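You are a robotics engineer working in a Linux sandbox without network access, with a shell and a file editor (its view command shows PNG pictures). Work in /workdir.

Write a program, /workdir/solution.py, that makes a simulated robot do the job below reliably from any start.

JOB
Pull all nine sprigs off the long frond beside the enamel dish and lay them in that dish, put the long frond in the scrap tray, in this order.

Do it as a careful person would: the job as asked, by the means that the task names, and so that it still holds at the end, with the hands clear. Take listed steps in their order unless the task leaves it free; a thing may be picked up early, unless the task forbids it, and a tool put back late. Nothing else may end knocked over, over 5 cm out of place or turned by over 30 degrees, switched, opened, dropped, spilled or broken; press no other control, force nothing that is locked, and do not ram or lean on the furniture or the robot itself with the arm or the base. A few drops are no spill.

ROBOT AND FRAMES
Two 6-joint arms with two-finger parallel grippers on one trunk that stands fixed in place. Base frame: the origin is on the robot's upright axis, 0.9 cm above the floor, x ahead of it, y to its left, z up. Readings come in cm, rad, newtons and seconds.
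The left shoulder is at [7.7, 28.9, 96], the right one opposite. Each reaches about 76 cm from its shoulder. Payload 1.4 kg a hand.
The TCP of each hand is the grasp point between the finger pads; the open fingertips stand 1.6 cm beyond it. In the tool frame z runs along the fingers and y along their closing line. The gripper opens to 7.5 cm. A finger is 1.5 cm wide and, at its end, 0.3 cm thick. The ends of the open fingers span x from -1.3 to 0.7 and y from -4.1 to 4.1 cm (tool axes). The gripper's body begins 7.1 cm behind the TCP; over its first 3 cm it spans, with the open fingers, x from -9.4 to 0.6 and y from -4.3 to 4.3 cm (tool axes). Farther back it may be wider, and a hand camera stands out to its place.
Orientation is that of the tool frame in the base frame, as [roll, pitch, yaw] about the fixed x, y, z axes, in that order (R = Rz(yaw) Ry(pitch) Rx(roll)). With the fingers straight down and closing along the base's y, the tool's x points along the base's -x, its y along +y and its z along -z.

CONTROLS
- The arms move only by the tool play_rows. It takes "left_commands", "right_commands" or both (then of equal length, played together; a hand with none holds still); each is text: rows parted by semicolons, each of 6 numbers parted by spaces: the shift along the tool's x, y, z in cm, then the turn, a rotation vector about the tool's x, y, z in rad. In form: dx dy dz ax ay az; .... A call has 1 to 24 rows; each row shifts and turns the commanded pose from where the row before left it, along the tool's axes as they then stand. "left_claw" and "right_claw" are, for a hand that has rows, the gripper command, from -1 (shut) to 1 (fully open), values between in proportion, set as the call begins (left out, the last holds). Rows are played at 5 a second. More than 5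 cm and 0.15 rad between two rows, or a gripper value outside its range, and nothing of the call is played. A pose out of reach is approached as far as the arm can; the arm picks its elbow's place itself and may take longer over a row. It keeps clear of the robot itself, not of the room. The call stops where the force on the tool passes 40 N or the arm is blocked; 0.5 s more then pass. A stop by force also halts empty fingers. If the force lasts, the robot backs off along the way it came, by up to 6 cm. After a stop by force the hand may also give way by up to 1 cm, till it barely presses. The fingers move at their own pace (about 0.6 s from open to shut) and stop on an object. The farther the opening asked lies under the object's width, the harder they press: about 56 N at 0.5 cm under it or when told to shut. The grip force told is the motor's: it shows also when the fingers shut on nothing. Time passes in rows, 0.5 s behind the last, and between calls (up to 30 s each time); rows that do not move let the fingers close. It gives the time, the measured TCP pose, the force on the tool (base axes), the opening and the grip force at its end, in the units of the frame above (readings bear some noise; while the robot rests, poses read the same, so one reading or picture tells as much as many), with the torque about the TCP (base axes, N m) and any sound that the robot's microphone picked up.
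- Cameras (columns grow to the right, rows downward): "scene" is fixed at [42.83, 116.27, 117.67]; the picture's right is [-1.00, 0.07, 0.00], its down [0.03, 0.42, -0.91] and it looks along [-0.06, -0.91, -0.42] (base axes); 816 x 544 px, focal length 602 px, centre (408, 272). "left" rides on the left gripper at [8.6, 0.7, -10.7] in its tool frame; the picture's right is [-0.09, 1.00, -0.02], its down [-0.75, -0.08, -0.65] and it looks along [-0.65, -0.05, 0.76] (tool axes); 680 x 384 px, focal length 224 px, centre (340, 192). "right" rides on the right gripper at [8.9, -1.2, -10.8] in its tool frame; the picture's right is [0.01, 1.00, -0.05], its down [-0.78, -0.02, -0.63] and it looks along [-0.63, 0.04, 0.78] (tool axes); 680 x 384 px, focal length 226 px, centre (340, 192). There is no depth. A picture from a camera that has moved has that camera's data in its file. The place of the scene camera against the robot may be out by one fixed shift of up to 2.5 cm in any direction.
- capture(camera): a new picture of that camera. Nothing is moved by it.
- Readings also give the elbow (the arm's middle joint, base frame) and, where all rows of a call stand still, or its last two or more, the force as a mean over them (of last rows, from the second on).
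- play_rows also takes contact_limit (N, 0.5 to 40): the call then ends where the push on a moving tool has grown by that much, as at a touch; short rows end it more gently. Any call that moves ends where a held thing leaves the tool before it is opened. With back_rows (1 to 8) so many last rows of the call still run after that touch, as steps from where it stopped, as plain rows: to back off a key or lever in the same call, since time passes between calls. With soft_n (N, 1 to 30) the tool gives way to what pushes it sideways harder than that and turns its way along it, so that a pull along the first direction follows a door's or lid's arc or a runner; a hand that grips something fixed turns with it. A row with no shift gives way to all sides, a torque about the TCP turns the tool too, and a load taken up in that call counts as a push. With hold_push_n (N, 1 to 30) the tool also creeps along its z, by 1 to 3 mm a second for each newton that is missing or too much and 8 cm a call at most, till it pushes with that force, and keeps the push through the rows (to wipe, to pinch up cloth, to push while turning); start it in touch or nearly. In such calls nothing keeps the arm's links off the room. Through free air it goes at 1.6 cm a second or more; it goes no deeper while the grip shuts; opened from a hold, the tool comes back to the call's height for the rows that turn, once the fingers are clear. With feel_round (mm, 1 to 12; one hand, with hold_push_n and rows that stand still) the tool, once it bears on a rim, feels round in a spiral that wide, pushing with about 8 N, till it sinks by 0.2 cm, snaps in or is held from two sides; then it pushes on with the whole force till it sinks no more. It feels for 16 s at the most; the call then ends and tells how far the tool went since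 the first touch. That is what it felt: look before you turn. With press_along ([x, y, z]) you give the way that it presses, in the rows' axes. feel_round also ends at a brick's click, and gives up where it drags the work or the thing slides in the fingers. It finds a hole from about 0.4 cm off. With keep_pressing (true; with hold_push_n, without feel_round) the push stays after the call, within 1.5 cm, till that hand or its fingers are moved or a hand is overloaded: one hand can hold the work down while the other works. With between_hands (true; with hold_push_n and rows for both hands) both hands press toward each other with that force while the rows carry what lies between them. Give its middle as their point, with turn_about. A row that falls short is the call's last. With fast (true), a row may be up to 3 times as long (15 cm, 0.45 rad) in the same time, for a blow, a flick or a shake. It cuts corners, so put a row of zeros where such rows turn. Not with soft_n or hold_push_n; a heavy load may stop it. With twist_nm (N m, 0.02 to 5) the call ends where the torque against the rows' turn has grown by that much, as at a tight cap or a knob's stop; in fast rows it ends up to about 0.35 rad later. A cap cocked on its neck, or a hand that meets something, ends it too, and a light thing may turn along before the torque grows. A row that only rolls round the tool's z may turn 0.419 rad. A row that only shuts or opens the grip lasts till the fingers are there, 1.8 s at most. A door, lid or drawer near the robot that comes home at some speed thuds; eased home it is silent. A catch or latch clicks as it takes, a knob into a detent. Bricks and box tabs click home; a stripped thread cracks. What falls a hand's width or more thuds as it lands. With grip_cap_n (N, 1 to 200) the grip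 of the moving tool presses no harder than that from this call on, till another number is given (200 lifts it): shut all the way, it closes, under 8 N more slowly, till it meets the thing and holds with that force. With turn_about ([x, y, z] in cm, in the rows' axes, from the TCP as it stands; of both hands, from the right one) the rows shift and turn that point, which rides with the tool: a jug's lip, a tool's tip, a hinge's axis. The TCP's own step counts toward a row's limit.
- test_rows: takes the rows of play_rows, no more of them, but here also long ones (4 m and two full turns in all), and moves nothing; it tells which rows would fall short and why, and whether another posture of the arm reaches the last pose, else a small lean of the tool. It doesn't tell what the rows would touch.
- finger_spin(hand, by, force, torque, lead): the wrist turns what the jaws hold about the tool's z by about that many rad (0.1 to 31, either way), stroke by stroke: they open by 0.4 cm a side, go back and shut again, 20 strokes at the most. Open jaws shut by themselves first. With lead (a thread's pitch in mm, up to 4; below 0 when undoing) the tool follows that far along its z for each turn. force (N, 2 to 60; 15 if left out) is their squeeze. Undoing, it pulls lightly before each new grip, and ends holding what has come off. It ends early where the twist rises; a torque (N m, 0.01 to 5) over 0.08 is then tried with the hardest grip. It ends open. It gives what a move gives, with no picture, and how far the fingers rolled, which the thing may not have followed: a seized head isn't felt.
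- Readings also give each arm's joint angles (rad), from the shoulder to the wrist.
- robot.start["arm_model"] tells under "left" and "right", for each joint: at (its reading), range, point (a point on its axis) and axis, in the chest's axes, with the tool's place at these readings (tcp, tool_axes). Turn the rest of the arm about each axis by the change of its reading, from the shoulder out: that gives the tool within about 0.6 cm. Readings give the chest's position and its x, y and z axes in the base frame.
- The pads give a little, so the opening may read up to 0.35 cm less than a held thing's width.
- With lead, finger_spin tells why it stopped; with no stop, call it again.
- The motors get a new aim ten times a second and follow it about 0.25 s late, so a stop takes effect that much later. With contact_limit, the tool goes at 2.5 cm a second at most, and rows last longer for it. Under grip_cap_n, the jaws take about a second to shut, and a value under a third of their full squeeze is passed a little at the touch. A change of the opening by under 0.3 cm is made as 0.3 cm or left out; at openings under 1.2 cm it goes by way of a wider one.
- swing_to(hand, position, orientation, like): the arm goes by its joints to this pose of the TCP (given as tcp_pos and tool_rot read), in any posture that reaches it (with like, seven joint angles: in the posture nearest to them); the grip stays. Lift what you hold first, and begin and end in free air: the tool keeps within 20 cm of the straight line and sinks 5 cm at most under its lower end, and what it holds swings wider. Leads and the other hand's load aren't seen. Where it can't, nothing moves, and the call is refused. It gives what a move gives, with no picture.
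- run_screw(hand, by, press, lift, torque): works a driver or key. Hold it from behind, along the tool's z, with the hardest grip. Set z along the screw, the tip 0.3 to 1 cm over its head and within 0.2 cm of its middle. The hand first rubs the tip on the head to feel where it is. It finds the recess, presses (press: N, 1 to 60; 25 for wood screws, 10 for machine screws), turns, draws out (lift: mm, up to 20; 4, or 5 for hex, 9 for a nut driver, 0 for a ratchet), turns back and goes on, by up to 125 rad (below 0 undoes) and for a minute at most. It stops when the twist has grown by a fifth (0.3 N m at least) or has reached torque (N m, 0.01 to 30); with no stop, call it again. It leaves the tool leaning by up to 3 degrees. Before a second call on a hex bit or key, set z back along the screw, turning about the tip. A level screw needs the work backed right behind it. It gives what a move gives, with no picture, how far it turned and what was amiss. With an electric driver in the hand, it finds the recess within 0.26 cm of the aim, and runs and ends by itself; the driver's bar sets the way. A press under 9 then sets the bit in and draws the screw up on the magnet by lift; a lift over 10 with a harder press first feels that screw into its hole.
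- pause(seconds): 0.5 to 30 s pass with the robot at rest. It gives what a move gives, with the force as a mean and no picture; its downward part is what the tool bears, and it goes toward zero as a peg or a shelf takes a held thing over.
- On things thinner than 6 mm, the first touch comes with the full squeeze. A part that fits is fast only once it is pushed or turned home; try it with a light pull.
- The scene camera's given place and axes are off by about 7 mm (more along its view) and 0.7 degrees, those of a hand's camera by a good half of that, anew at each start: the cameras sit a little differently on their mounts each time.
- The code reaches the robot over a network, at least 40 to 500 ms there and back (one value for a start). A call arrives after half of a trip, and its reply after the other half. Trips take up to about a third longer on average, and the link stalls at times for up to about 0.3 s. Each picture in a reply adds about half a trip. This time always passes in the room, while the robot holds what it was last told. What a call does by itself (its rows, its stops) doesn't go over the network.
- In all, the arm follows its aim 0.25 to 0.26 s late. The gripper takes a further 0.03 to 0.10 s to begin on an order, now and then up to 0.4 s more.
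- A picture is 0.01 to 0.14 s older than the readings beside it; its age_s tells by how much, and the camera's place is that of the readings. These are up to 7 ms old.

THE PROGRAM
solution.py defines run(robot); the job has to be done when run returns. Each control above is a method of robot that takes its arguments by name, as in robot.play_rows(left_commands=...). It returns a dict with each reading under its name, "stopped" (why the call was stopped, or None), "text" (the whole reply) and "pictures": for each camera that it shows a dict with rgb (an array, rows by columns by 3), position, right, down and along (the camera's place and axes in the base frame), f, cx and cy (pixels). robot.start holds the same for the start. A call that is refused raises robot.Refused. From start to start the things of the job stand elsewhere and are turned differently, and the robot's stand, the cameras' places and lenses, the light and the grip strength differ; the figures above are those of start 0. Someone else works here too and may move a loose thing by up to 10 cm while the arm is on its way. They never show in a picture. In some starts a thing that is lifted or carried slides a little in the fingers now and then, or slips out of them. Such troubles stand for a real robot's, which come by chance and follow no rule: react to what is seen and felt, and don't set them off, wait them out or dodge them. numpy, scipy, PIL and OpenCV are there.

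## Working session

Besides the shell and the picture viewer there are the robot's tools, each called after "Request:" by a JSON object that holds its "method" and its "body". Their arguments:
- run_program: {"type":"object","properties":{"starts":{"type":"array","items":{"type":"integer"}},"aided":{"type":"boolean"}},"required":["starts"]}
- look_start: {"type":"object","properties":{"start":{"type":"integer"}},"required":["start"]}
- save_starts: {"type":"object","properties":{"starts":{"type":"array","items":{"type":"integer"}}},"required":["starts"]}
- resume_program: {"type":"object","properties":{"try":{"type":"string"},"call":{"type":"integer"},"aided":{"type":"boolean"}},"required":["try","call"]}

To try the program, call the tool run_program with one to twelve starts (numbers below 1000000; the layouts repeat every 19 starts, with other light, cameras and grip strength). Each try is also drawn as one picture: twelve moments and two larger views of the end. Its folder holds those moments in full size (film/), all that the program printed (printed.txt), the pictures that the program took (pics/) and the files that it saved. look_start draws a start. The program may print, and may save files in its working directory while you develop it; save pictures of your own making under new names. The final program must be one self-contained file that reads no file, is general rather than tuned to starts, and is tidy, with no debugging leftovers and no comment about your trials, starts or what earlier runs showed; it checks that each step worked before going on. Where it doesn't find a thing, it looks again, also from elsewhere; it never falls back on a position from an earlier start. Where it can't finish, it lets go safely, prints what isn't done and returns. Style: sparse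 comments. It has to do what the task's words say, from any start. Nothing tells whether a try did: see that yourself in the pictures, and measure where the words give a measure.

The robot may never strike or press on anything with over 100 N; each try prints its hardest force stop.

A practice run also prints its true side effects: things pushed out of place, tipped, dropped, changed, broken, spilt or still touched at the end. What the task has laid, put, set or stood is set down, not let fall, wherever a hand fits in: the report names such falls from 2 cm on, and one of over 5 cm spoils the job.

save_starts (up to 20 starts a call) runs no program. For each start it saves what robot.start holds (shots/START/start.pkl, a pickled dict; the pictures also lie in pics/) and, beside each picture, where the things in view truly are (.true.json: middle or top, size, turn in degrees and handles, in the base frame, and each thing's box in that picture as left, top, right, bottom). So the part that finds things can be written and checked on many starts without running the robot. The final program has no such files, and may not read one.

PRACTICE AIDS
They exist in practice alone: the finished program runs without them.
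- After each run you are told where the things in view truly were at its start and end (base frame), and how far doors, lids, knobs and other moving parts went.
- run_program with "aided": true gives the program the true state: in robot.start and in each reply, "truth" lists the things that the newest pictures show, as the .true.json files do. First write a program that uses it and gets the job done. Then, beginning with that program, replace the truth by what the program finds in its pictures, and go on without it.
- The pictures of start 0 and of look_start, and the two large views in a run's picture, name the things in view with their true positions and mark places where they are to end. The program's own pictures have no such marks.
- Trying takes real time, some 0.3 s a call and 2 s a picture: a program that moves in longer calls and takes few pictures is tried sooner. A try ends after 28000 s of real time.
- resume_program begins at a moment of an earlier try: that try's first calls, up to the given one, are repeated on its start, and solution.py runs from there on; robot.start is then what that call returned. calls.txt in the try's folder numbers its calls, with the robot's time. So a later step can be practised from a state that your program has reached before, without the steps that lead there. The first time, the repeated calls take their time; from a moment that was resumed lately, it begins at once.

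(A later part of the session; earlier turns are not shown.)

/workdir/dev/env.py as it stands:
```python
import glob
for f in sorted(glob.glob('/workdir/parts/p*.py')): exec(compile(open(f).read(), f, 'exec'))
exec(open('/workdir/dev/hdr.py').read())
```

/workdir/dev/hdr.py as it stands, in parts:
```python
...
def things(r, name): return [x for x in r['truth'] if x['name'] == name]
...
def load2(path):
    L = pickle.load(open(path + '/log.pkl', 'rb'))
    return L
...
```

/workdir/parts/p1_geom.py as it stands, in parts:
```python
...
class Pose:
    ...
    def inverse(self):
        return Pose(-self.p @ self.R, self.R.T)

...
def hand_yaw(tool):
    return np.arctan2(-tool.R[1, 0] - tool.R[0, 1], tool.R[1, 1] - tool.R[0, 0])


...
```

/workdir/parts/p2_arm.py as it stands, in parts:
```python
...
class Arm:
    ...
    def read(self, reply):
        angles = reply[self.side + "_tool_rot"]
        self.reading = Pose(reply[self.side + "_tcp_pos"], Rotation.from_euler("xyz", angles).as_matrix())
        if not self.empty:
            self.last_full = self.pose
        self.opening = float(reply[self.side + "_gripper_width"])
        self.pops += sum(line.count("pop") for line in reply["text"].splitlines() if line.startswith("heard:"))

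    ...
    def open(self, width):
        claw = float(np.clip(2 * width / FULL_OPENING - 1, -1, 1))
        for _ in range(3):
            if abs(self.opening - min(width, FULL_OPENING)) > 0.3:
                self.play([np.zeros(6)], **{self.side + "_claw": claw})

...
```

```bash
cd /workdir; cat > dev/t17.py <<'E'
exec(open('/workdir/dev/env.py').read())
L=load2(sys.argv[1])
for c in map(int,sys.argv[2:]):
    base=None
    for i in range(c-2,c+12):
        r=L[i]
        if 'left_tcp_pos' not in r: continue
        p=np.array(r['left_tcp_pos']);q=np.array(r['right_tcp_pos']);T=Pose(p,Rotation.from_euler('xyz',r['left_tool_rot']).as_matrix())
        f=things(r,'long frond')[0]; S=things(r,'leafy sprig')
        if base is None:
            s=min(S,key=lambda s:np.linalg.norm(s['centre']-p)); key=s['size']; base=(p,q,np.array(f['centre']),np.array(s['centre'])); print(sys.argv[1][-2:],'sprig',s['size'],'hand yaw',round(np.degrees(hand_yaw(T))))
        s=min(S,key=lambda s:np.linalg.norm(np.array(s['size'])-key))
        print(i,'LR'['right_commands' in r['call'][1]],'L',(p-base[0]).round(1),'stem',f['centre']-base[2],f['tilt'],'spr dz',round(s['centre'][2]-base[3][2],1),'in tool',T.inverse(s['centre']).round(1),round(s['yaw']-np.degrees(hand_yaw(T))),s['tilt'],r['left_gripper_width'],r['left_gripper_force'],''.join(l[6:] for l in r['text'].splitlines() if l.startswith('heard')))
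        if r['left_gripper_width']<2 or r['call'][1].get('left_claw',-1)>-1: break
E
python3 dev/t17.py runs/023_start77 261 293; python3 dev/t17.py runs/023_start81 265 284;python3 dev/t17.py runs/023_start84 109 132;python3 dev/t17.py runs/023_start88 173
```

```text
77 sprig [5.5, 8.4, 1.8] hand yaw 12
259 L L [0. 0. 0.] stem [0. 0. 0.] 1 spr dz 0.0 in tool [ 0.9 -0.4  0.2] 85 1 7.49 0.0 
261 L L [-0.1  0.  -0.1] stem [0.  0.1 0.1] 1 spr dz 0.0 in tool [ 0.7 -0.4  0.1] 86 1 5.11 2.0 
262 L L [-0.1  0.  -0.1] stem [0.  0.1 0.1] 1 spr dz 0.0 in tool [ 0.7 -0.4  0.1] 86 1 5.11 1.4 
263 L L [-0.1  0.3  1.4] stem [-0.1  0.2  0.4] 2 spr dz -3.2 in tool [ 3.9 -0.9  4.6] 121 36 3.92 0.3  pop
264 L L [-0.3  0.3  7.6] stem [-0.1  0.2  0.4] 2 spr dz -3.2 in tool [ 4.8  0.7 10.6] 121 36 1.36 0.0 
77 sprig [6.1, 8.1, 1.8] hand yaw 11
291 L L [0. 0. 0.] stem [0. 0. 0.] 1 spr dz 0.0 in tool [-0.7 -0.3  0.5] 86 1 7.49 0.0 
293 L L [ 0.  -0.  -0.2] stem [-0.1  0.1  0. ] 1 spr dz 0.0 in tool [-0.7 -0.2  0.3] 86 1 4.9 2.3 
294 L L [ 0.  -0.  -0.2] stem [-0.1  0.1  0. ] 1 spr dz 0.0 in tool [-0.7 -0.2  0.3] 86 1 4.93 3.1 
295 L L [-0.1  0.2  1.2] stem [-0.1  0.1  0. ] 1 spr dz -4.1 in tool [-0.4  0.5  5.8] 70 0 2.17 0.1  pop, thud
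296 L L [-0.2  0.2  1.1] stem [-0.1  0.1  0. ] 1 spr dz -4.1 in tool [-0.5  0.6  5.7] 70 0 2.45 0.0 
81 sprig [5.5, 8.4, 1.8] hand yaw 26
263 L L [0. 0. 0.] stem [0. 0. 0.] 1 spr dz 0.0 in tool [0.5 0.6 0.5] 78 1 7.46 0.1 
265 L L [ 0.  -0.1 -0.1] stem [0.  0.1 0. ] 1 spr dz 0.0 in tool [0.4 0.7 0.3] 78 1 5.12 1.4 
266 L L [ 0.  -0.1 -0.1] stem [0.  0.1 0. ] 1 spr dz 0.0 in tool [0.4 0.7 0.3] 78 1 5.12 0.9 
267 L L [-0.1  0.1  1.1] stem [-0.1  0.1  0.2] 1 spr dz -2.1 in tool [1.2 1.1 3.7] 82 28 4.3 0.2  pop
268 L L [-0.4  0.2  8. ] stem [-0.1  0.1  0.2] 1 spr dz -2.3 in tool [ 1.7  3.  10.6] 75 25 1.29 0.1 
81 sprig [6.1, 8.1, 1.8] hand yaw 16
282 L L [0. 0. 0.] stem [0. 0. 0.] 1 spr dz 0.0 in tool [-1.1  0.4  0.7] 88 1 7.5 0.0 
284 L L [-0.  -0.2 -0.2] stem [-0.1  0.2  0. ] 1 spr dz 0.0 in tool [-1.2  0.7  0.4] 88 1 4.98 2.7 
285 L L [-0.  -0.2 -0.2] stem [-0.1  0.2  0. ] 1 spr dz 0.0 in tool [-1.2  0.7  0.4] 88 1 4.98 3.3 
286 L L [-0.2 -0.   1. ] stem [-0.2  0.3  0.2] 1 spr dz 1.1 in tool [-1.1  0.8  0.5] 87 1 4.96 2.6  pop
287 L L [1.5 1.2 3. ] stem [-0.2  0.3  0.2] 1 spr dz 3.2 in tool [-1.1  0.7  0.4] 87 2 4.96 2.4 
288 R L [1.5 1.1 3. ] stem [  0.1 -36.2   1.4] 2 spr dz 3.2 in tool [-1.1  0.7  0.4] 87 2 4.96 2.4 
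289 L L [-5.2  3.9  2. ] stem [  0.  -36.1   1.3] 2 spr dz -4.2 in tool [-3.6  2.4  7.4] 79 0 3.32 0.1 
290 L L [-5.6  3.9  2.1] stem [  0.  -36.1   1.3] 2 spr dz -4.2 in tool [-3.9  2.6  7.6] 80 0 1.21 0.1 
84 sprig [5.6, 5.4, 1.8] hand yaw -56
107 L L [0. 0. 0.] stem [0. 0. 0.] 2 spr dz 0.0 in tool [-0.5  0.3  0.3] 144 2 6.45 0.0 
109 L L [ 0.  -0.  -0.2] stem [0. 0. 0.] 2 spr dz -0.1 in tool [-0.6  0.4  0.1] 144 2 4.47 1.5 
110 L L [ 0.  -0.  -0.2] stem [0. 0. 0.] 2 spr dz -0.1 in tool [-0.6  0.4  0.1] 144 2 4.47 1.6 
111 L L [-0.2  0.1  0.7] stem [-0.1  0.2  0.4] 1 spr dz 0.7 in tool [-0.5  0.3  0.3] 144 1 4.47 1.2 
112 L L [-0.2  0.1  1.9] stem [-0.1  0.2  1. ] 1 spr dz 1.8 in tool [-0.4  0.5  0.3] 144 1 4.47 1.3 
113 L L [ 0.1 -0.1  0.4] stem [ 0.1 -0.1  0.3] 1 spr dz 0.5 in tool [-0.6  0.4  0.2] 143 1 4.47 1.7 
114 L L [-2.3  2.4 -0.7] stem [-0.4  0.3  0. ] 2 spr dz -0.1 in tool [-3.2  0.5  0.5] 145 2 3.17 1.8 
115 L L [-2.3  2.4  6.9] stem [-0.5  0.5  1.5] 3 spr dz 2.9 in tool [-1.8  0.7  4.8] 145 3 1.4 0.1 
84 sprig [5.6, 5.4, 1.8] hand yaw -55
130 L L [0. 0. 0.] stem [0. 0. 0.] 2 spr dz 0.0 in tool [-0.4  0.5  0.4] 144 2 6.42 0.1 
132 L L [ 0.1  0.  -0.2] stem [0.1 0.  0. ] 2 spr dz 0.0 in tool [-0.4  0.5  0.2] 144 2 4.29 2.3 
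133 L L [ 0.1  0.  -0.2] stem [0.1 0.  0. ] 2 spr dz 0.0 in tool [-0.4  0.5  0.2] 144 2 4.29 2.4 
134 L L [-0.1  0.1  0.7] stem [0.  0.2 0.4] 3 spr dz 0.7 in tool [-0.4  0.5  0.3] 144 3 4.29 2.2 
135 L L [-0.   0.1  1.8] stem [0.  0.2 1. ] 5 spr dz 1.9 in tool [-0.4  0.5  0.3] 144 5 4.29 1.9 
136 L L [ 0.2 -0.1  0.3] stem [ 0.1 -0.1  0.3] 2 spr dz 0.4 in tool [-0.4  0.5  0.3] 144 2 4.29 2.7 
137 L L [-2.4  2.5 -0.5] stem [-0.4  0.5  0.1] 1 spr dz -0.4 in tool [-0.6  0.4  0.3] 146 3 4.29 2.5  pop
138 L L [-1.1  1.4  2.8] stem [-0.4  0.5  0.1] 1 spr dz 2.9 in tool [-0.5  0.5  0.3] 146 3 4.29 2.8 
139 R L [-1.1  1.3  2.8] stem [ -1.4 -12.9  -0.3] 1 spr dz 3.0 in tool [-0.5  0.5  0.2] 146 3 4.29 2.6 
140 L L [-8.4 18.4  1. ] stem [ -1.5 -12.9  -0.3] 1 spr dz 1.2 in tool [-0.9  0.3  0.3] 147 2 4.29 2.4 
141 L L [-8.1 18.5 -1.1] stem [ -1.4 -12.9  -0.3] 1 spr dz -5.5 in tool [-1.2 -0.8  5.2] 165 0 3.54 0.0 
142 L L [-8.3 18.6  0.8] stem [ -1.4 -12.9  -0.3] 1 spr dz -5.5 in tool [-1.  -0.9  7.1] 165 0 1.14 0.0 
88 sprig [5.7, 6.4, 1.8] hand yaw -2
171 L L [0. 0. 0.] stem [0. 0. 0.] 2 spr dz 0.0 in tool [0.2 0.7 0.5] 96 2 7.11 0.1 
173 L L [ 0.1 -0.1 -0.1] stem [0. 0. 0.] 2 spr dz 0.0 in tool [0.3 0.8 0.3] 95 2 4.71 1.8 
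174 L L [ 0.1 -0.1 -0.1] stem [0. 0. 0.] 2 spr dz 0.0 in tool [0.3 0.8 0.3] 95 2 4.71 1.4 
175 L L [-0.1  0.   1.2] stem [-0.1  0.2  0.2] 2 spr dz 1.3 in tool [0.2 0.9 0.4] 95 2 4.71 1.3  pop
176 L L [-1.6  1.1  2.4] stem [-0.1  0.2  0.2] 2 spr dz -4.5 in tool [1.  1.4 7.4] 85 0 3.61 0.0 
177 L L [-1.5  1.2  7.2] stem [-0.1  0.2  0.2] 2 spr dz -4.5 in tool [ 2.1  2.  12. ] 85 0 1.52 0.1 
```

```bash
cd /workdir; ls; ls parts dev; wc -l parts/*; cat parts/p1*
```

```text
dev
old
parts
pics
runs
shots
solution.py
start0
v
dev:
base.py
build.py
dense.py
e1.py
e10.py
e2.py
e3.py
e4.py
e5.py
e6.py
e7.py
e8.py
e9.py
ed.py
env.py
ev.py
exp_lib.py
hdr.py
lag.py
mock.py
mont.py
n.sh
reach.py
rect.py
see.py
sfm.py
snap.py
t1.py
t10.py
t11.py
t12.py
t13.py
t14.py
t15.py
t16.py
t17.py
t18.py
t19.py
t2.py
t20.py
t21.py
t3.py
t4.py
t5.py
t6.py
t7.py
t8.py
t9.py
top.py
wrap.py

parts:
p1_geom.py
p2_arm.py
p3_vessel.py
p4_frond.py
p5_plan.py
p6_job.py
  212 parts/p1_geom.py
  214 parts/p2_arm.py
  208 parts/p3_vessel.py
  268 parts/p4_frond.py
  193 parts/p5_plan.py
  509 parts/p6_job.py
 1604 total
"""Pull the sprigs off the frond, lay them in the enamel dish, put the stem in the scrap tray.

The right hand learns the frond's shape from several pictures and holds it by its butt just
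over the dish. The left hand lines up on one sprig after another by its own camera, pulls it
off and lays it down; then it takes the bare stem over. Lengths are in cm, angles in rad.
"""
import contextlib
import itertools

import cv2
import numpy as np
from scipy import ndimage
from scipy.optimize import least_squares
from scipy.spatial.transform import Rotation

UP = np.array([0.0, 0.0, 1.0])
FINGERS_DOWN = np.diag([-1.0, 1.0, -1.0])
FULL_OPENING = 7.5
FINGERTIP = np.array([0.0, 0.0, 1.6])


class Setback(Exception):
    """A step did not work out."""


# ---------------------------------------------------------------- geometry

def unit(v):
    v = np.asarray(v, float)
    return v / (np.linalg.norm(v, axis=-1, keepdims=True) + 1e-12)


def dot(a, b):
    return (a * b).sum(-1)


def wrap(angle):
    return (angle + np.pi) % (2 * np.pi) - np.pi


def heading(angle):
    return np.array([np.cos(angle), np.sin(angle), 0.0])


def rot(vector):
    return cv2.Rodrigues(np.array(vector, float))[0]


def rotvec(matrix):
    return Rotation.from_matrix(matrix).as_rotvec()


def lifted(xy, z=0.0):
    xy = np.asarray(xy, float)
    return np.concatenate([xy, np.full(xy.shape[:-1] + (1,), z)], -1)


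def convex(xy):
    return cv2.convexHull(np.float32(xy))[:, 0].astype(float)


def plane_grid(x_range, y_range, per_cm, z=0.0):
    x, y = np.meshgrid(np.arange(*x_range, 1 / per_cm), np.arange(*y_range, 1 / per_cm))
    return np.dstack([x, y, np.full_like(x, z)])


def blur(image, sigma):
    return cv2.GaussianBlur(np.float32(image), (0, 0), sigma)


def disc(radius):
    return cv2.getStructuringElement(cv2.MORPH_ELLIPSE, (2 * int(round(radius)) + 1,) * 2)


def softened(residuals, scale):
    return residuals / np.sqrt(1 + (residuals / scale) ** 2)


class Pose:
    def __init__(self, p=(0.0, 0.0, 0.0), R=np.eye(3)):
        self.p, self.R = np.array(p, float), np.array(R, float)

    @staticmethod
    def level(p, yaw):
        return Pose(p, rot(yaw * UP))

    def __call__(self, points):
        return np.asarray(points, float) @ self.R.T + self.p

    def __matmul__(self, other):
        return Pose(self(other.p), self.R @ other.R)

    @property
    def inverse(self):
        return Pose(-self.p @ self.R, self.R.T)

    @property
    def yaw(self):
        return np.arctan2(self.R[1, 0], self.R[0, 0])

    def shifted(self, by):
        return Pose(self.p + by, self.R)

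    def turned(self, vector, about):
        turn = rot(vector)
        return Pose(about + turn @ (self.p - about), turn @ self.R)


def hand_at(tips, yaw, lean=0.0, side_lean=0.0):
    """Tool pose with the fingertips at a point and the camera looking toward yaw."""
    R = rot(yaw * UP) @ rot([side_lean, 0, 0]) @ rot([0, -lean, 0]) @ FINGERS_DOWN
    return Pose(tips - R @ FINGERTIP, R)


def hand_yaw(tool):
    return np.arctan2(-tool.R[1, 0] - tool.R[0, 1], tool.R[1, 1] - tool.R[0, 0])


def hand_path(start, goal, step, turn):
    """Poses along a straight line; the hand turns by way of facing ahead, as its wrist needs."""
    yaws = hand_yaw(start), hand_yaw(goal)
    first, last = (rot(-yaw * UP) @ pose.R for yaw, pose in zip(yaws, (start, goal)))
    tilt = rotvec(first.T @ last)
    angle = np.linalg.norm(first @ tilt + (yaws[1] - yaws[0]) * UP)
    count = int(np.ceil(max(np.linalg.norm(goal.p - start.p) / step, angle / turn, 1)))
    return [Pose(start.p + part * (goal.p - start.p), rot(yaw * UP) @ first @ rot(part * tilt))
            for part, yaw in zip(np.linspace(0, 1, count + 1), np.linspace(*yaws, count + 1))]


class HandShape:
    """Boxes in the tool frame round the fingers, body, wrist and camera."""

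    def __init__(self, opening):
        half = opening / 2
        boxes = np.array([
            [-3.0, 0.7, half + 0.9, -1.2, 1.0], [-6.0, 0.7, min(half + 2.0, 4.8), -4.0, -1.2],
            [-8.5, 0.7, min(half + 3.0, 4.8), -7.1, -4.0], [-9.5, 0.7, 4.6, -10.2, -7.1],
            [-8.0, -0.8, 3.6, -15.0, -10.2], [-10.0, 1.2, 5.6, -28.0, -15.0],
            [7.0, 10.6, 2.6, -12.6, -9.0], [0.0, 7.0, 1.2, -12.5, -10.0]])
        self.low = np.c_[boxes[:, 0], -boxes[:, 2], boxes[:, 3]]
        self.high = np.c_[boxes[:, 1], boxes[:, 2], boxes[:, 4]]
        parts = np.array(list(itertools.product((0, 0.5, 1), repeat=3)))
        self.points = (self.low[:, None] + parts * (self.high - self.low)[:, None]).reshape(-1, 3)

    def distance(self, tool, points):
        local = tool.inverse(points)[:, None]
        outside = np.maximum(self.low - local, local - self.high)
        inside = np.minimum(outside.max(-1), 0)
        return (np.linalg.norm(np.maximum(outside, 0), axis=-1) + inside).min()


class Chain:
    """Closed-form inverse kinematics of one arm."""

    LEAST_ELBOW = 0.70

    def __init__(self, start, side):
        model = start["arm_model"][side]
        chest = Pose(start["chest position"], np.array(start["chest axes"]).T)
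        limits = np.array(model["range"], float)
        free = limits[:, 1] > limits[:, 0]
        self.low, self.high = limits[free].T.copy()
        self.low[2] = self.LEAST_ELBOW
        points = chest(model["point"])[free]
        axes = (np.array(model["axis"], float) @ chest.R.T)[free]
        tool = chest @ Pose(model["tcp"], np.array(model["tool_axes"]).T)
        wrist = points[5] + axes[5] * dot(points[4] - points[5], axes[5])
        self.base = np.r_[points[0, :2], points[1, 2]]
        self.offset = np.linalg.norm(points[1] - self.base)
        self.links = np.linalg.norm(np.diff(np.vstack([points[1:4], wrist]), axis=0), axis=1)
        self.wrist = tool.inverse(wrist)
        _, _, pitch, _, sway = self.wrist_frame(tool.p, tool.R)
        self.signs = np.sign(dot(axes, np.array([UP, pitch, pitch, pitch, sway, -tool.R[:, 2]])))
        self.zero = 0.0
        self.zero = np.array(model["at"], float)[free] - self.joints(tool.p, tool.R)

    def wrist_frame(self, p, R):
        wrist = p + R @ self.wrist - self.base
        radial = unit(wrist * [1, 1, 0])
        pitch = np.cross(UP, radial)
        link = unit(R[..., 2] - pitch * dot(R[..., 2], pitch)[..., None])
        return wrist, radial, pitch, link, np.cross(link, pitch)

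    def joints(self, p, R):
        wrist, radial, pitch, link, sway = self.wrist_frame(p, R)
        upper, fore, last = self.links
        end = wrist - last * link
        out, up = dot(end, radial) - self.offset, end[..., 2]
        cosine = (out ** 2 + up ** 2 - upper ** 2 - fore ** 2) / (2 * upper * fore)
        elbow = np.arccos(np.clip(cosine, -1, 1)) - np.maximum(cosine - 1, 0)
        shoulder = np.arctan2(out, up) - np.arctan2(fore * np.sin(elbow), upper + fore * np.cos(elbow))
        return self.zero + self.signs * np.stack([
            np.arctan2(radial[..., 1], radial[..., 0]), shoulder, elbow,
            np.pi - np.arctan2(dot(link, radial), -link[..., 2]) - shoulder - elbow,
            np.arcsin(np.clip(dot(R[..., 2], pitch), -1, 1)),
            np.arctan2(-dot(sway, R[..., 1]), -dot(sway, R[..., 0]))], -1)

    def slack(self, p, R):
        """Angle left to the nearest joint limit; below zero the pose is out of reach."""
        q = self.joints(p, R)
        return np.minimum(q - self.low, self.high - q).min(-1)

    def drawn_in(self, pose):
        """The pose itself, or the nearest one toward the shoulder that is within reach."""
        spots = pose.p + np.outer(np.arange(0, 16, 0.2), unit((self.base - pose.p) * [1, 1, 0]))
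        return Pose(spots[(self.slack(spots, pose.R) > 0).argmax()], pose.R)

    def wrist_axes(self, tool):
        _, _, pitch, _, sway = self.wrist_frame(tool.p, tool.R)
        return np.array([pitch, sway, tool.R[:, 2]])
```

```bash
cd /workdir; cat parts/p2*
```

```text
# ---------------------------------------------------------------- robot

MOST_ROWS = 24


def stated_camera(picture):
    axes = np.array([picture[name] for name in ("right", "down", "along")], float).T
    return Pose(picture["position"], Rotation.from_matrix(axes).as_matrix())


class View:
    """One picture with its camera, and colour measures balanced on the grey gripper."""

    def __init__(self, picture, camera, tool, opening, wrist_axes):
        self.picture, self.camera, self.tool = picture, camera, tool
        self.opening, self.wrist_axes = opening, wrist_axes
        self.f = float(picture["f"])
        self.centre = np.array([picture["cx"], picture["cy"]], float) - 0.5
        self.rgb = np.asarray(picture["rgb"])  #dbg
        logs = np.log(blur(picture["rgb"], 0.6) + 8)
        self.light = logs @ np.float32([0.4, 0.4, 0.2])
        body = tool(plane_grid((-8.6, -7.4), (-2.5, 2.5), 4, 0.3)[..., ::-1])
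        grey = np.nanmedian(self.sample(logs, body).reshape(-1, 3), 0)
        logs -= grey
        self.green = logs @ np.float32([-0.75, 1, -0.25])
        self.blue = logs @ np.float32([-0.6, -0.4, 1])
        self.leaf = np.clip((self.green - 0.08) / 0.26, 0, 1)
        ridge = cv2.morphologyEx(blur(self.green, 0.8), cv2.MORPH_TOPHAT, disc(9))
        self.stalk = np.clip((ridge - 0.04) / 0.08, 0, 1) * (cv2.dilate(self.green, disc(2)) < 0.29)
        self.clutter = np.zeros(self.leaf.shape, bool)
        dull = (np.abs(blur(self.green, 1)) < 0.12) & (np.abs(blur(self.blue, 1)) < 0.13)
        self.light -= grey.mean()
        dull &= self.light < 0.45
        self.near_hand = self.hand_outline()
        self.hidden = cv2.morphologyEx(np.uint8(dull), cv2.MORPH_OPEN, disc(1)) & self.near_hand

    def hand_outline(self):
        mask = np.zeros(self.light.shape, np.uint8)
        half = self.opening / 2
        parts = [list(itertools.product((-9.5, 1.0), (-6, 6), (-11.5, -6.6)))]
        for side in (-1, 1):
            ends = itertools.product((-1.6, 1.1), (side * (half - 0.5), side * (half + 0.9)), (2.1,))
            roots = itertools.product((-9.5, 1.1), (side * (half - 0.5), side * (half + 4)), (-7.1,))
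            parts.append(list(ends) + list(roots))
        for corners in parts:
            cv2.fillConvexPoly(mask, np.int32(convex(self.pixels(self.tool(corners)))), 1)
        return mask

    def pixels(self, points):
        local = self.camera.inverse(points)
        return self.centre + self.f * local[..., :2] / np.maximum(local[..., 2:], 0.05)

    def rays(self, pixels):
        return unit(lifted((pixels - self.centre) / self.f, 1.0) @ self.camera.R.T)

    def sample(self, image, points):
        """The image at a grid of points in the room; nan outside the picture."""
        return cv2.remap(np.float32(image), np.float32(self.pixels(points)), None,
                         cv2.INTER_LINEAR, borderValue=(np.nan,) * 4)

    def unhidden(self, image, margin=1):
        return np.where(cv2.dilate(self.hidden, disc(margin)) > 0, np.nan, image)

    def uncluttered(self, image, margin=1):
        return np.where(self.clutter, np.nan, self.unhidden(image, margin))


class Arm:
    """Moves one arm in poses that allow for the measured skew of its wrist."""

    def __init__(self, robot, side):
        self.robot, self.side, self.other = robot, side, None
        self.chain = Chain(robot.start, side)
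        self.skew = np.zeros(3)
        self.camera_shift = np.zeros(3)
        self.pops, self.opening, self.last_full = 0, FULL_OPENING, None
        self.read(robot.start)
        self.command = self.reading
        self.mount = self.reading.inverse @ stated_camera(robot.start["pictures"][side])

    def read(self, reply):
        angles = reply[self.side + "_tool_rot"]
        self.reading = Pose(reply[self.side + "_tcp_pos"], Rotation.from_euler("xyz", angles).as_matrix())
        if not self.empty:
            self.last_full = self.pose
        self.opening = float(reply[self.side + "_gripper_width"])
        self.pops += sum(line.count("pop") for line in reply["text"].splitlines() if line.startswith("heard:"))

    def skewed(self, pose, way=1):
        return pose.turned(way * self.skew @ self.chain.wrist_axes(pose), pose.p)

    @property
    def pose(self):
        return self.skewed(self.reading)

    @property
    def empty(self):
        return self.opening < 0.1

    @property
    def aim(self):
        return self.skewed(self.command)

    def slack(self, pose):
        pose = self.skewed(pose, -1)
        return float(self.chain.slack(pose.p, pose.R))

    def bearing(self, spot):
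        return np.arctan2(spot[1] - self.chain.base[1], spot[0] - self.chain.base[0])

    def play(self, rows, **options):
        text = "; ".join(" ".join(f"{value:.5f}" for value in row) for row in rows)
        reply = self.robot.play_rows(**{self.side + "_commands": text}, **options)
        self.read(reply)
        self.other.read(reply)
        if reply["stopped"]:
            self.command = self.reading
            raise Setback(f"the {self.side} arm stopped: {reply['stopped']}")

    def move(self, pose, speed=16.0):
        line = hand_path(self.command, self.skewed(pose, -1), speed / 5, min(0.13, 0.012 * speed))
        path = line[:1]
        for waypoint in line[1:]:
            path += hand_path(path[-1], self.chain.drawn_in(waypoint), 4.5, 0.145)[1:]
        for first in range(0, len(path) - 1, MOST_ROWS):
            part = path[first:first + MOST_ROWS + 1]
            self.play([np.r_[(b.p - a.p) @ a.R, rotvec(a.R.T @ b.R)] for a, b in itertools.pairwise(part)])
            self.command = part[-1]
        if np.linalg.norm(self.reading.p - self.command.p) > 1.3: note("     SHORT", self.side, self.reading.p - self.command.p, self.slack(pose))  #dbg

    def shift(self, by, speed=6.0):
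        self.move(self.aim.shifted(by), speed)

    def settle(self, pose, speed=6.0, within=0.12, tries=3):
        """Go to a pose and work off the lag that the joints' friction leaves."""
        if np.linalg.norm(pose.p - self.pose.p) > 1.5:
            self.move(pose.shifted(0.25 * UP * (pose.p[2] > self.pose.p[2] - 1)), speed)
        for attempt in range(tries):
            miss = pose.p - self.pose.p
            turn = np.linalg.norm(rotvec(self.aim.R.T @ pose.R))
            if np.abs(miss).max() < within and turn < 0.015:
                break
            lead = np.clip(self.aim.p + miss * (0.8 if attempt > 1 else 1) - pose.p, -1.3, 1.3)
            self.move(pose.shifted(lead), speed)

    def touch_down(self, deepest):
        """Sink in small steps till the hand stops following, then take the push off."""
        held_up = 0
        while self.command.p[2] > deepest - 1.2 and held_up < 2:
            before = self.reading.p[2]
            self.shift(-0.25 * UP)
            stuck = before - self.reading.p[2] < 0.07 and self.reading.p[2] - self.command.p[2] > 0.3
            held_up = held_up + 1 if stuck else 0
        self.shift((self.reading.p[2] - self.command.p[2] - 0.15) * UP)
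        note("   touched", held_up == 2, self.reading.p[2] - deepest)  #dbg

    def park(self, height):
        pose = hand_at(lifted(self.chain.base[:2] * [1, 1.3] + [28, 0], height), 0)
        if np.linalg.norm(pose.p - self.pose.p) > 3:
            self.move(pose)

    def open(self, width):
        claw = float(np.clip(2 * width / FULL_OPENING - 1, -1, 1))
        for _ in range(3):
            if abs(self.opening - min(width, FULL_OPENING)) > 0.3:
                self.play([np.zeros(6)], **{self.side + "_claw": claw})

    def grip(self, force):
        """Shut the jaws with that force; gives the opening once they have come to rest."""
        self.play([np.zeros(6)] * 4, grip_cap_n=force, **{self.side + "_claw": -1})
        for _ in range(3):
            before = self.opening
            self.play([np.zeros(6)] * 2)
            if abs(self.opening - before) < 0.12:
                break
        return self.opening

    def look(self):
        return self.view(self.robot.capture(camera=self.side)["pictures"][self.side])

    def calibrate(self, views):
        """Put the camera's mount right by the fingertips; gives the views anew."""
        shift = fingertip_shift(views)
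        if shift is None or np.abs(self.camera_shift + shift).max() > 2:
            raise Setback(f"the {self.side} fingertips weren't made out")
        self.camera_shift = self.camera_shift + shift
        note("   camera shift", self.side, self.camera_shift)  #dbg
        return [self.view(view.picture) for view in views]

    def view(self, picture):
        self.reading = stated_camera(picture) @ self.mount.inverse
        tool = self.pose
        camera = tool @ self.mount.shifted(self.camera_shift)
        return View(picture, camera, tool, self.opening, self.chain.wrist_axes(tool))

    def viewpoint(self, spot, yaw, height, ahead=0.35):
        """A reachable pose whose camera, that high over a spot, sees it that far off the tool's z."""
        bearing = self.bearing(spot)
        yaw = bearing + np.clip(wrap(yaw - bearing), -1.8, 1.8)
        for lean in np.arange(-0.15, 1.0, 0.05):
            R = rot(lean * heading(bearing - np.pi / 2)) @ rot(yaw * UP) @ FINGERS_DOWN
            ray = R @ [-np.sin(ahead), 0, np.cos(ahead)]
            pose = Pose(spot + ray * height / ray[2] - R @ [8.8, 0, -10.8], R)
            if self.slack(pose) > 0.06:
                return pose
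        return None

    def look_at(self, spot, yaw, height, ahead=0.35):
        pose = self.viewpoint(np.asarray(spot, float), yaw, height, ahead)
        if pose is not None:
            self.move(pose)
        return self.look()
```

```bash
cd /workdir; cat parts/p5*
```

```text
# ---------------------------------------------------------------- planning

CARRY_HEIGHT = 4.6
FINGER_THICKNESS = 0.7


class Grasp:
    """A tool pose in the frame of the thing that it takes."""

    def __init__(self, tool, width, opening, cost):
        self.tool, self.width, self.opening, self.cost = tool, width, opening, cost
        self.tips = tool(FINGERTIP)


def edge_grasps(hull, middle, others, side_leans=(0,)):
    """Ways to take a flat convex piece by its edges, with the fingers clear of other points."""
    edge, ways = polygon_points(hull), []
    for yaw in np.radians(np.arange(-180, 180, 7.5)):
        frame = Pose.level(lifted(middle), yaw)
        own, near, options = frame.inverse(edge), frame.inverse(others), []
        for along in np.arange(-1.5, 1.6, 0.25):
            cuts = [own[np.abs(own[:, 0] - along - step) < 0.1, 1] for step in (-0.9, 0, 0.9)]
            if min(len(cut) for cut in cuts) < 2:
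                continue
            sides = np.array([(cut.min(), cut.max()) for cut in cuts])
            centre, width = (sides.max() + sides.min()) / 2, np.ptp(sides)
            beside = np.abs(near[np.abs(near[:, 0] - along - 0.25) < 1.85, 1] - centre).min(initial=9) - width / 2
            gap = min((FULL_OPENING - width) / 2, (beside - FINGER_THICKNESS) / 2, 1.2)
            slopes = (sides[2] - sides[0]) / 1.8
            if gap > 0.35:
                cost = 6 * (slopes ** 2).sum() + 0.2 * along ** 2 + 4 * (1.2 - gap) ** 2 + 0.2 * width
                options.append((cost, width, width + 2 * gap, yaw, *frame([along - 0.3, centre, -0.2])))
        ways += sorted(options)[:1]
    return [Grasp(hand_at(tips, yaw, lean, side_lean), width, opening, cost + lean + 20 * side_lean ** 2)
            for cost, width, opening, yaw, *tips in sorted(ways)[:12]
            for lean, side_lean in itertools.product((0.25, 0.4, 0.55), side_leans)]


def stem_grasp(along, yaw, lean, side_lean, below, cost):
    """A grasp across the stem whose lowest finger corner comes that far below the stem."""
    tool = hand_at([along, 0, STEM_RADIUS], yaw, lean, side_lean)
    lowest = tool([[x, 0, FINGERTIP[2]] for x in (-1.3, 0.7)])[:, 2].min()
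    down = unit(np.cross([1, 0, 0], tool.R[:, 1]))
    return Grasp(tool.shifted(-(lowest + below) * down / down[2]), 2 * STEM_RADIUS, 2.4, cost)


def butt_grasps():
    """Holds on a lying frond that keep the hand and its camera as far from the sprigs as they can."""
    return [stem_grasp(along, -np.pi, lean, side_lean, 0, lean + 2 * abs(side_lean) + 20 * side_lean ** 2 + 0.3 * along)
            for along in (2.1, 3.0) for lean in np.arange(-0.55, 0.61, 0.05)
            for side_lean in np.arange(-0.28, 0.29, 0.04)]


def air_grasps(places, leans):
    return [stem_grasp(along, -np.pi, lean, side_lean, 0.8, 0.3 * i + 0.5 * j + 2 * abs(side_lean))
            for i, along in enumerate(places) for j, lean in enumerate(leans) for side_lean in (0, 0.2, 0.4)]


def middle_grasps():
    return [stem_grasp(STEM_LENGTH / 2 + off, yaw, lean, side_lean, 0, 0.2 * abs(off) - lean + 3 * abs(side_lean))
            for off, yaw, lean, side_lean
            in itertools.product((0, -4, 4, 8), (0, -np.pi), (0, 0.15, 0.3), (0, -0.13, 0.13, -0.26, 0.26))]


def upright(hold):
    """A hold about the stem's middle, with the hand facing along x and not leaning aside."""
    R = rot(np.pi * (hold.R[1, 1] < 0) * UP) @ rot([-np.arctan(hold.R[2, 1] / hold.R[1, 1]), 0, 0])
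    return Pose(-R @ STEM_MIDDLE, R) @ hold


class Site:
    """The dish and the tray on a free strip of bench, which has tall things along its far side."""

    def __init__(self):
        self.dish, self.tray, self.strip = Dish(), Tray(), None

    def is_clear(self, tool, opening):
        shape = HandShape(opening)
        along, aside, up = self.strip.inverse(tool(shape.points)).T
        behind = (along > -25) & (aside < -np.interp(up, (4, 9), (14, 11))) & (up < 16)
        rims = np.vstack([vessel.pose(vessel.edge) for vessel in (self.dish, self.tray)])
        return up.min() > 0.3 and not behind.any() and shape.distance(tool, rims) > 0.4

    def plan_meeting(self, holder, in_hand, taker, grasps, outline):
        """Where one arm should hold the frond for the other: (cost, frond's pose, grasp), or None.

        A sprig comes over a free part of the dish if it can, the stem over bare bench.
        """
        hold, now, dish = in_hand.inverse, holder.pose @ in_hand, self.dish
        corners = lifted(convex(outline[:, :2]))
        local = plane_grid((-39, 2), (-9, 12.1), 1 / 1.5, CARRY_HEIGHT).reshape(-1, 3)
        spots, outside = dish.pose(local), dish.edge_distance(local)

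        def crowding(grasp):
            holding, taking = HandShape(2 * STEM_RADIUS), HandShape(grasp.opening)
            apart = min(min(taking.distance(tool, hold(holding.points)), holding.distance(hold, tool(taking.points)))
                        for tool in (grasp.tool, grasp.tool.shifted(5 * UP)))
            return grasp.cost + 1.5 * max(3 - apart, 0) ** 2 if apart > 1.3 else np.inf

        best = (np.inf, None, None)
        for least, grasp in sorted(((crowding(grasp), grasp) for grasp in grasps), key=lambda item: item[0]):
            options = []
            for yaw in self.strip.yaw + np.radians(np.arange(-54, 55, 6)) if least < best[0] else ():
                R = rot(yaw * UP)
                butts = spots - R @ (grasp.tips * [1, 1, 0])
                slack = np.minimum(holder.chain.slack(butts + R @ hold.p, R @ hold.R),
                                   taker.chain.slack(butts + R @ grasp.tool.p, R @ grasp.tool.R))
                farthest = self.strip.inverse(butts[:, None] + corners @ R.T)[..., 1].min(1)
                astray = self.strip.inverse(butts + R @ [STEM_LENGTH / 3, 0, 0])[:, 1]
                backdrop = local + 3 * heading(yaw + hand_yaw(grasp.tool) - dish.pose.yaw)
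                exposure = np.clip(outside + 4, 0, 4) if grasp.width > 1 else 0.3 * np.clip(4 - outside, 0, 20)
                cost = (least + exposure + 1.3 * np.clip(5 - dish.room(backdrop), 0, 5)
                        + 0.03 * astray ** 2 + 1.5 * np.maximum(astray - 8, 0)
                        + 8 * np.maximum(0.3 - slack, 0) + 0.02 * np.linalg.norm(butts - now.p, axis=1)
                        + np.where((slack > 0.12) & (farthest > -13), 0, np.inf))
                options += [(cost[i], Pose(butts[i], R)) for i in np.argsort(cost)[:8] if cost[i] < best[0]]
            for cost, pose in sorted(options, key=lambda option: option[0]):
                if self.is_clear(pose @ grasp.tool, grasp.opening) and self.is_clear(pose @ hold, 1.0):
                    best = (cost, pose, grasp)
                    break
        return best if best[1] else None

    def plan_laying(self, arm, grasp, hull):
        """Tool pose in the dish's frame for a held sprig: on free floor, filling the dish from its far end."""
        dish, centre, edge = self.dish, lifted(hull.mean(0)), polygon_points(hull, 1.0)
        fingers = grasp.tool([[x, y * (grasp.width / 2 + 0.3), 1.6] for x in (-1.3, 0.7) for y in (-1, 1)])
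        footprint = np.vstack([edge, (edge[::3] + centre) / 2, fingers]) - centre
        spots = plane_grid((-10.2, 10.3), (-6, 6.1), 1 / 0.6).reshape(-1, 3)
        outward = heading(arm.bearing(dish.pose.p) - dish.pose.yaw - np.pi / 2)
        options = []
        for yaw in np.radians(np.arange(0, 360, 10)):
            points = spots[:, None] + footprint @ rot(yaw * UP).T
            inside = dish.edge_distance(points).max(1) < -1.8
            overlap = np.clip(1 - dish.room(points) / 0.5, 0, 1).mean(1)
            packing = -spots[:, 0] - 0.5 * points[..., 0].min(1) - 0.25 * np.abs(spots[:, 1]) + 120 * overlap
            for tilt in (0, 0.1, 0.2):
                R = rot(tilt * outward) @ rot(yaw * UP)
                height = dish.floor + np.maximum(0.15 - (footprint @ R[2]).min(), np.minimum(6 * overlap, 1.5))
                places = spots + R @ (grasp.tool.p - centre) + height[:, None] * UP
                slack = arm.chain.slack(dish.pose(places), dish.pose.R @ R @ grasp.tool.R)
                cost = packing + 12 * tilt + np.where(inside & (slack > 0.1), 0, np.inf)
                options += [(cost[i], Pose(places[i], R @ grasp.tool.R))
                            for i in np.argsort(cost)[:20] if cost[i] < np.inf]
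        tools = (tool for _, tool in sorted(options, key=lambda option: option[0]))
        return next((tool for tool in tools if self.is_clear(dish.pose @ tool, grasp.width + 0.5)), None)

    def plan_rest(self, arm, hold):
        """Pose for a held frond over the strip, as far back from the dish as is needed or can be reached."""
        for back, yaw in itertools.product(range(43, 10, -2), (0, -0.15, -0.3, -0.45)):
            along = self.strip.inverse(self.dish.pose.p)[0] - back
            pose = self.strip @ Pose.level([along, 1, CARRY_HEIGHT], yaw) @ Pose([-14, 0, 0])
            if arm.slack(pose @ hold) > 0.08:
                return pose
        raise Setback("the frond can't be drawn back from the dish")

    def plan_scrapping(self, arm, hold):
        """Tool pose in the tray's frame that lays a stem, held in that way, along the tray's middle."""
        for roll in sorted(np.arange(-0.7, 0.71, 0.1), key=abs):
            tool = Pose((self.tray.floor + STEM_RADIUS) * UP, rot([roll, 0, 0])) @ upright(hold)
            tool = tool.shifted(max(self.tray.floor + 0.3 - tool(FINGERTIP)[2], 0) * UP)
            if arm.slack(self.tray.pose @ tool) > 0.12 and self.is_clear(self.tray.pose @ tool, 1.0):
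                return tool
        return None

    def resting_pose(self, pose):
        """How a bare stem comes to lie there on the bench, the dish and the tray."""
        along = np.linspace(-STEM_LENGTH / 2, STEM_LENGTH / 2, 67)
        middle = Pose.level(lifted(pose(STEM_MIDDLE)[:2], self.strip.p[2]), pose.yaw)
        support = np.zeros(len(along))
        for vessel, filling in ((self.dish, 1.5), (self.tray, 0)):
            distance = vessel.edge_distance((vessel.pose.inverse @ middle)(np.outer(along, [1, 0, 0])))
            support += np.where(distance < -0.7, vessel.floor + filling, vessel.height * (distance < 0))
        height, slope = min(((support - slope * along).max(), slope) for slope in np.linspace(-0.25, 0.25, 51))
        return middle @ Pose(height * UP, rot([0, -slope, 0])) @ Pose([-STEM_LENGTH / 2, 0, 0])

    def stray_leaves(self, view, centre, radius):
        """Leaves of a single sprig that lies near a spot, outside the dish or on its rim; or None."""
        per_cm = 5
        grid = centre + plane_grid(*[(-radius - 10, radius + 10)] * 2, per_cm, SPRIG_HEIGHT / 2)
        leafy = np.nan_to_num(view.sample(view.unhidden(view.leaf), grid)) > 0.55
        leafy = cv2.morphologyEx(np.uint8(leafy), cv2.MORPH_OPEN, disc(1)) > 0
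        outside = np.float32(leafy & (self.dish.edge_distance(self.dish.pose.inverse(grid)) > 0)) / per_cm ** 2
        close, wide = (cv2.filter2D(outside, -1, disc(reach * per_cm)) for reach in (3, 10))
        likely = (close > 3.5) & (wide < 60) & (np.linalg.norm(grid - centre, axis=-1) < radius)
        likely &= (np.abs(self.strip.inverse(grid)[..., 1]) < 16) & (unit(view.camera.p - grid)[..., 2] > 0.5)
        note("   strays?", close.max(), wide.max(), likely.any())  #dbg
        if not likely.any():
            return None
        spot, points = grid[likely][blur(outside, 1.5 * per_cm)[likely].argmax()], grid[leafy]
        for reach in (3, 3.3, 3.6):
            leaves = points[np.linalg.norm(points - spot, axis=1) < reach]
            spot = leaves.mean(0)
        return leaves
```

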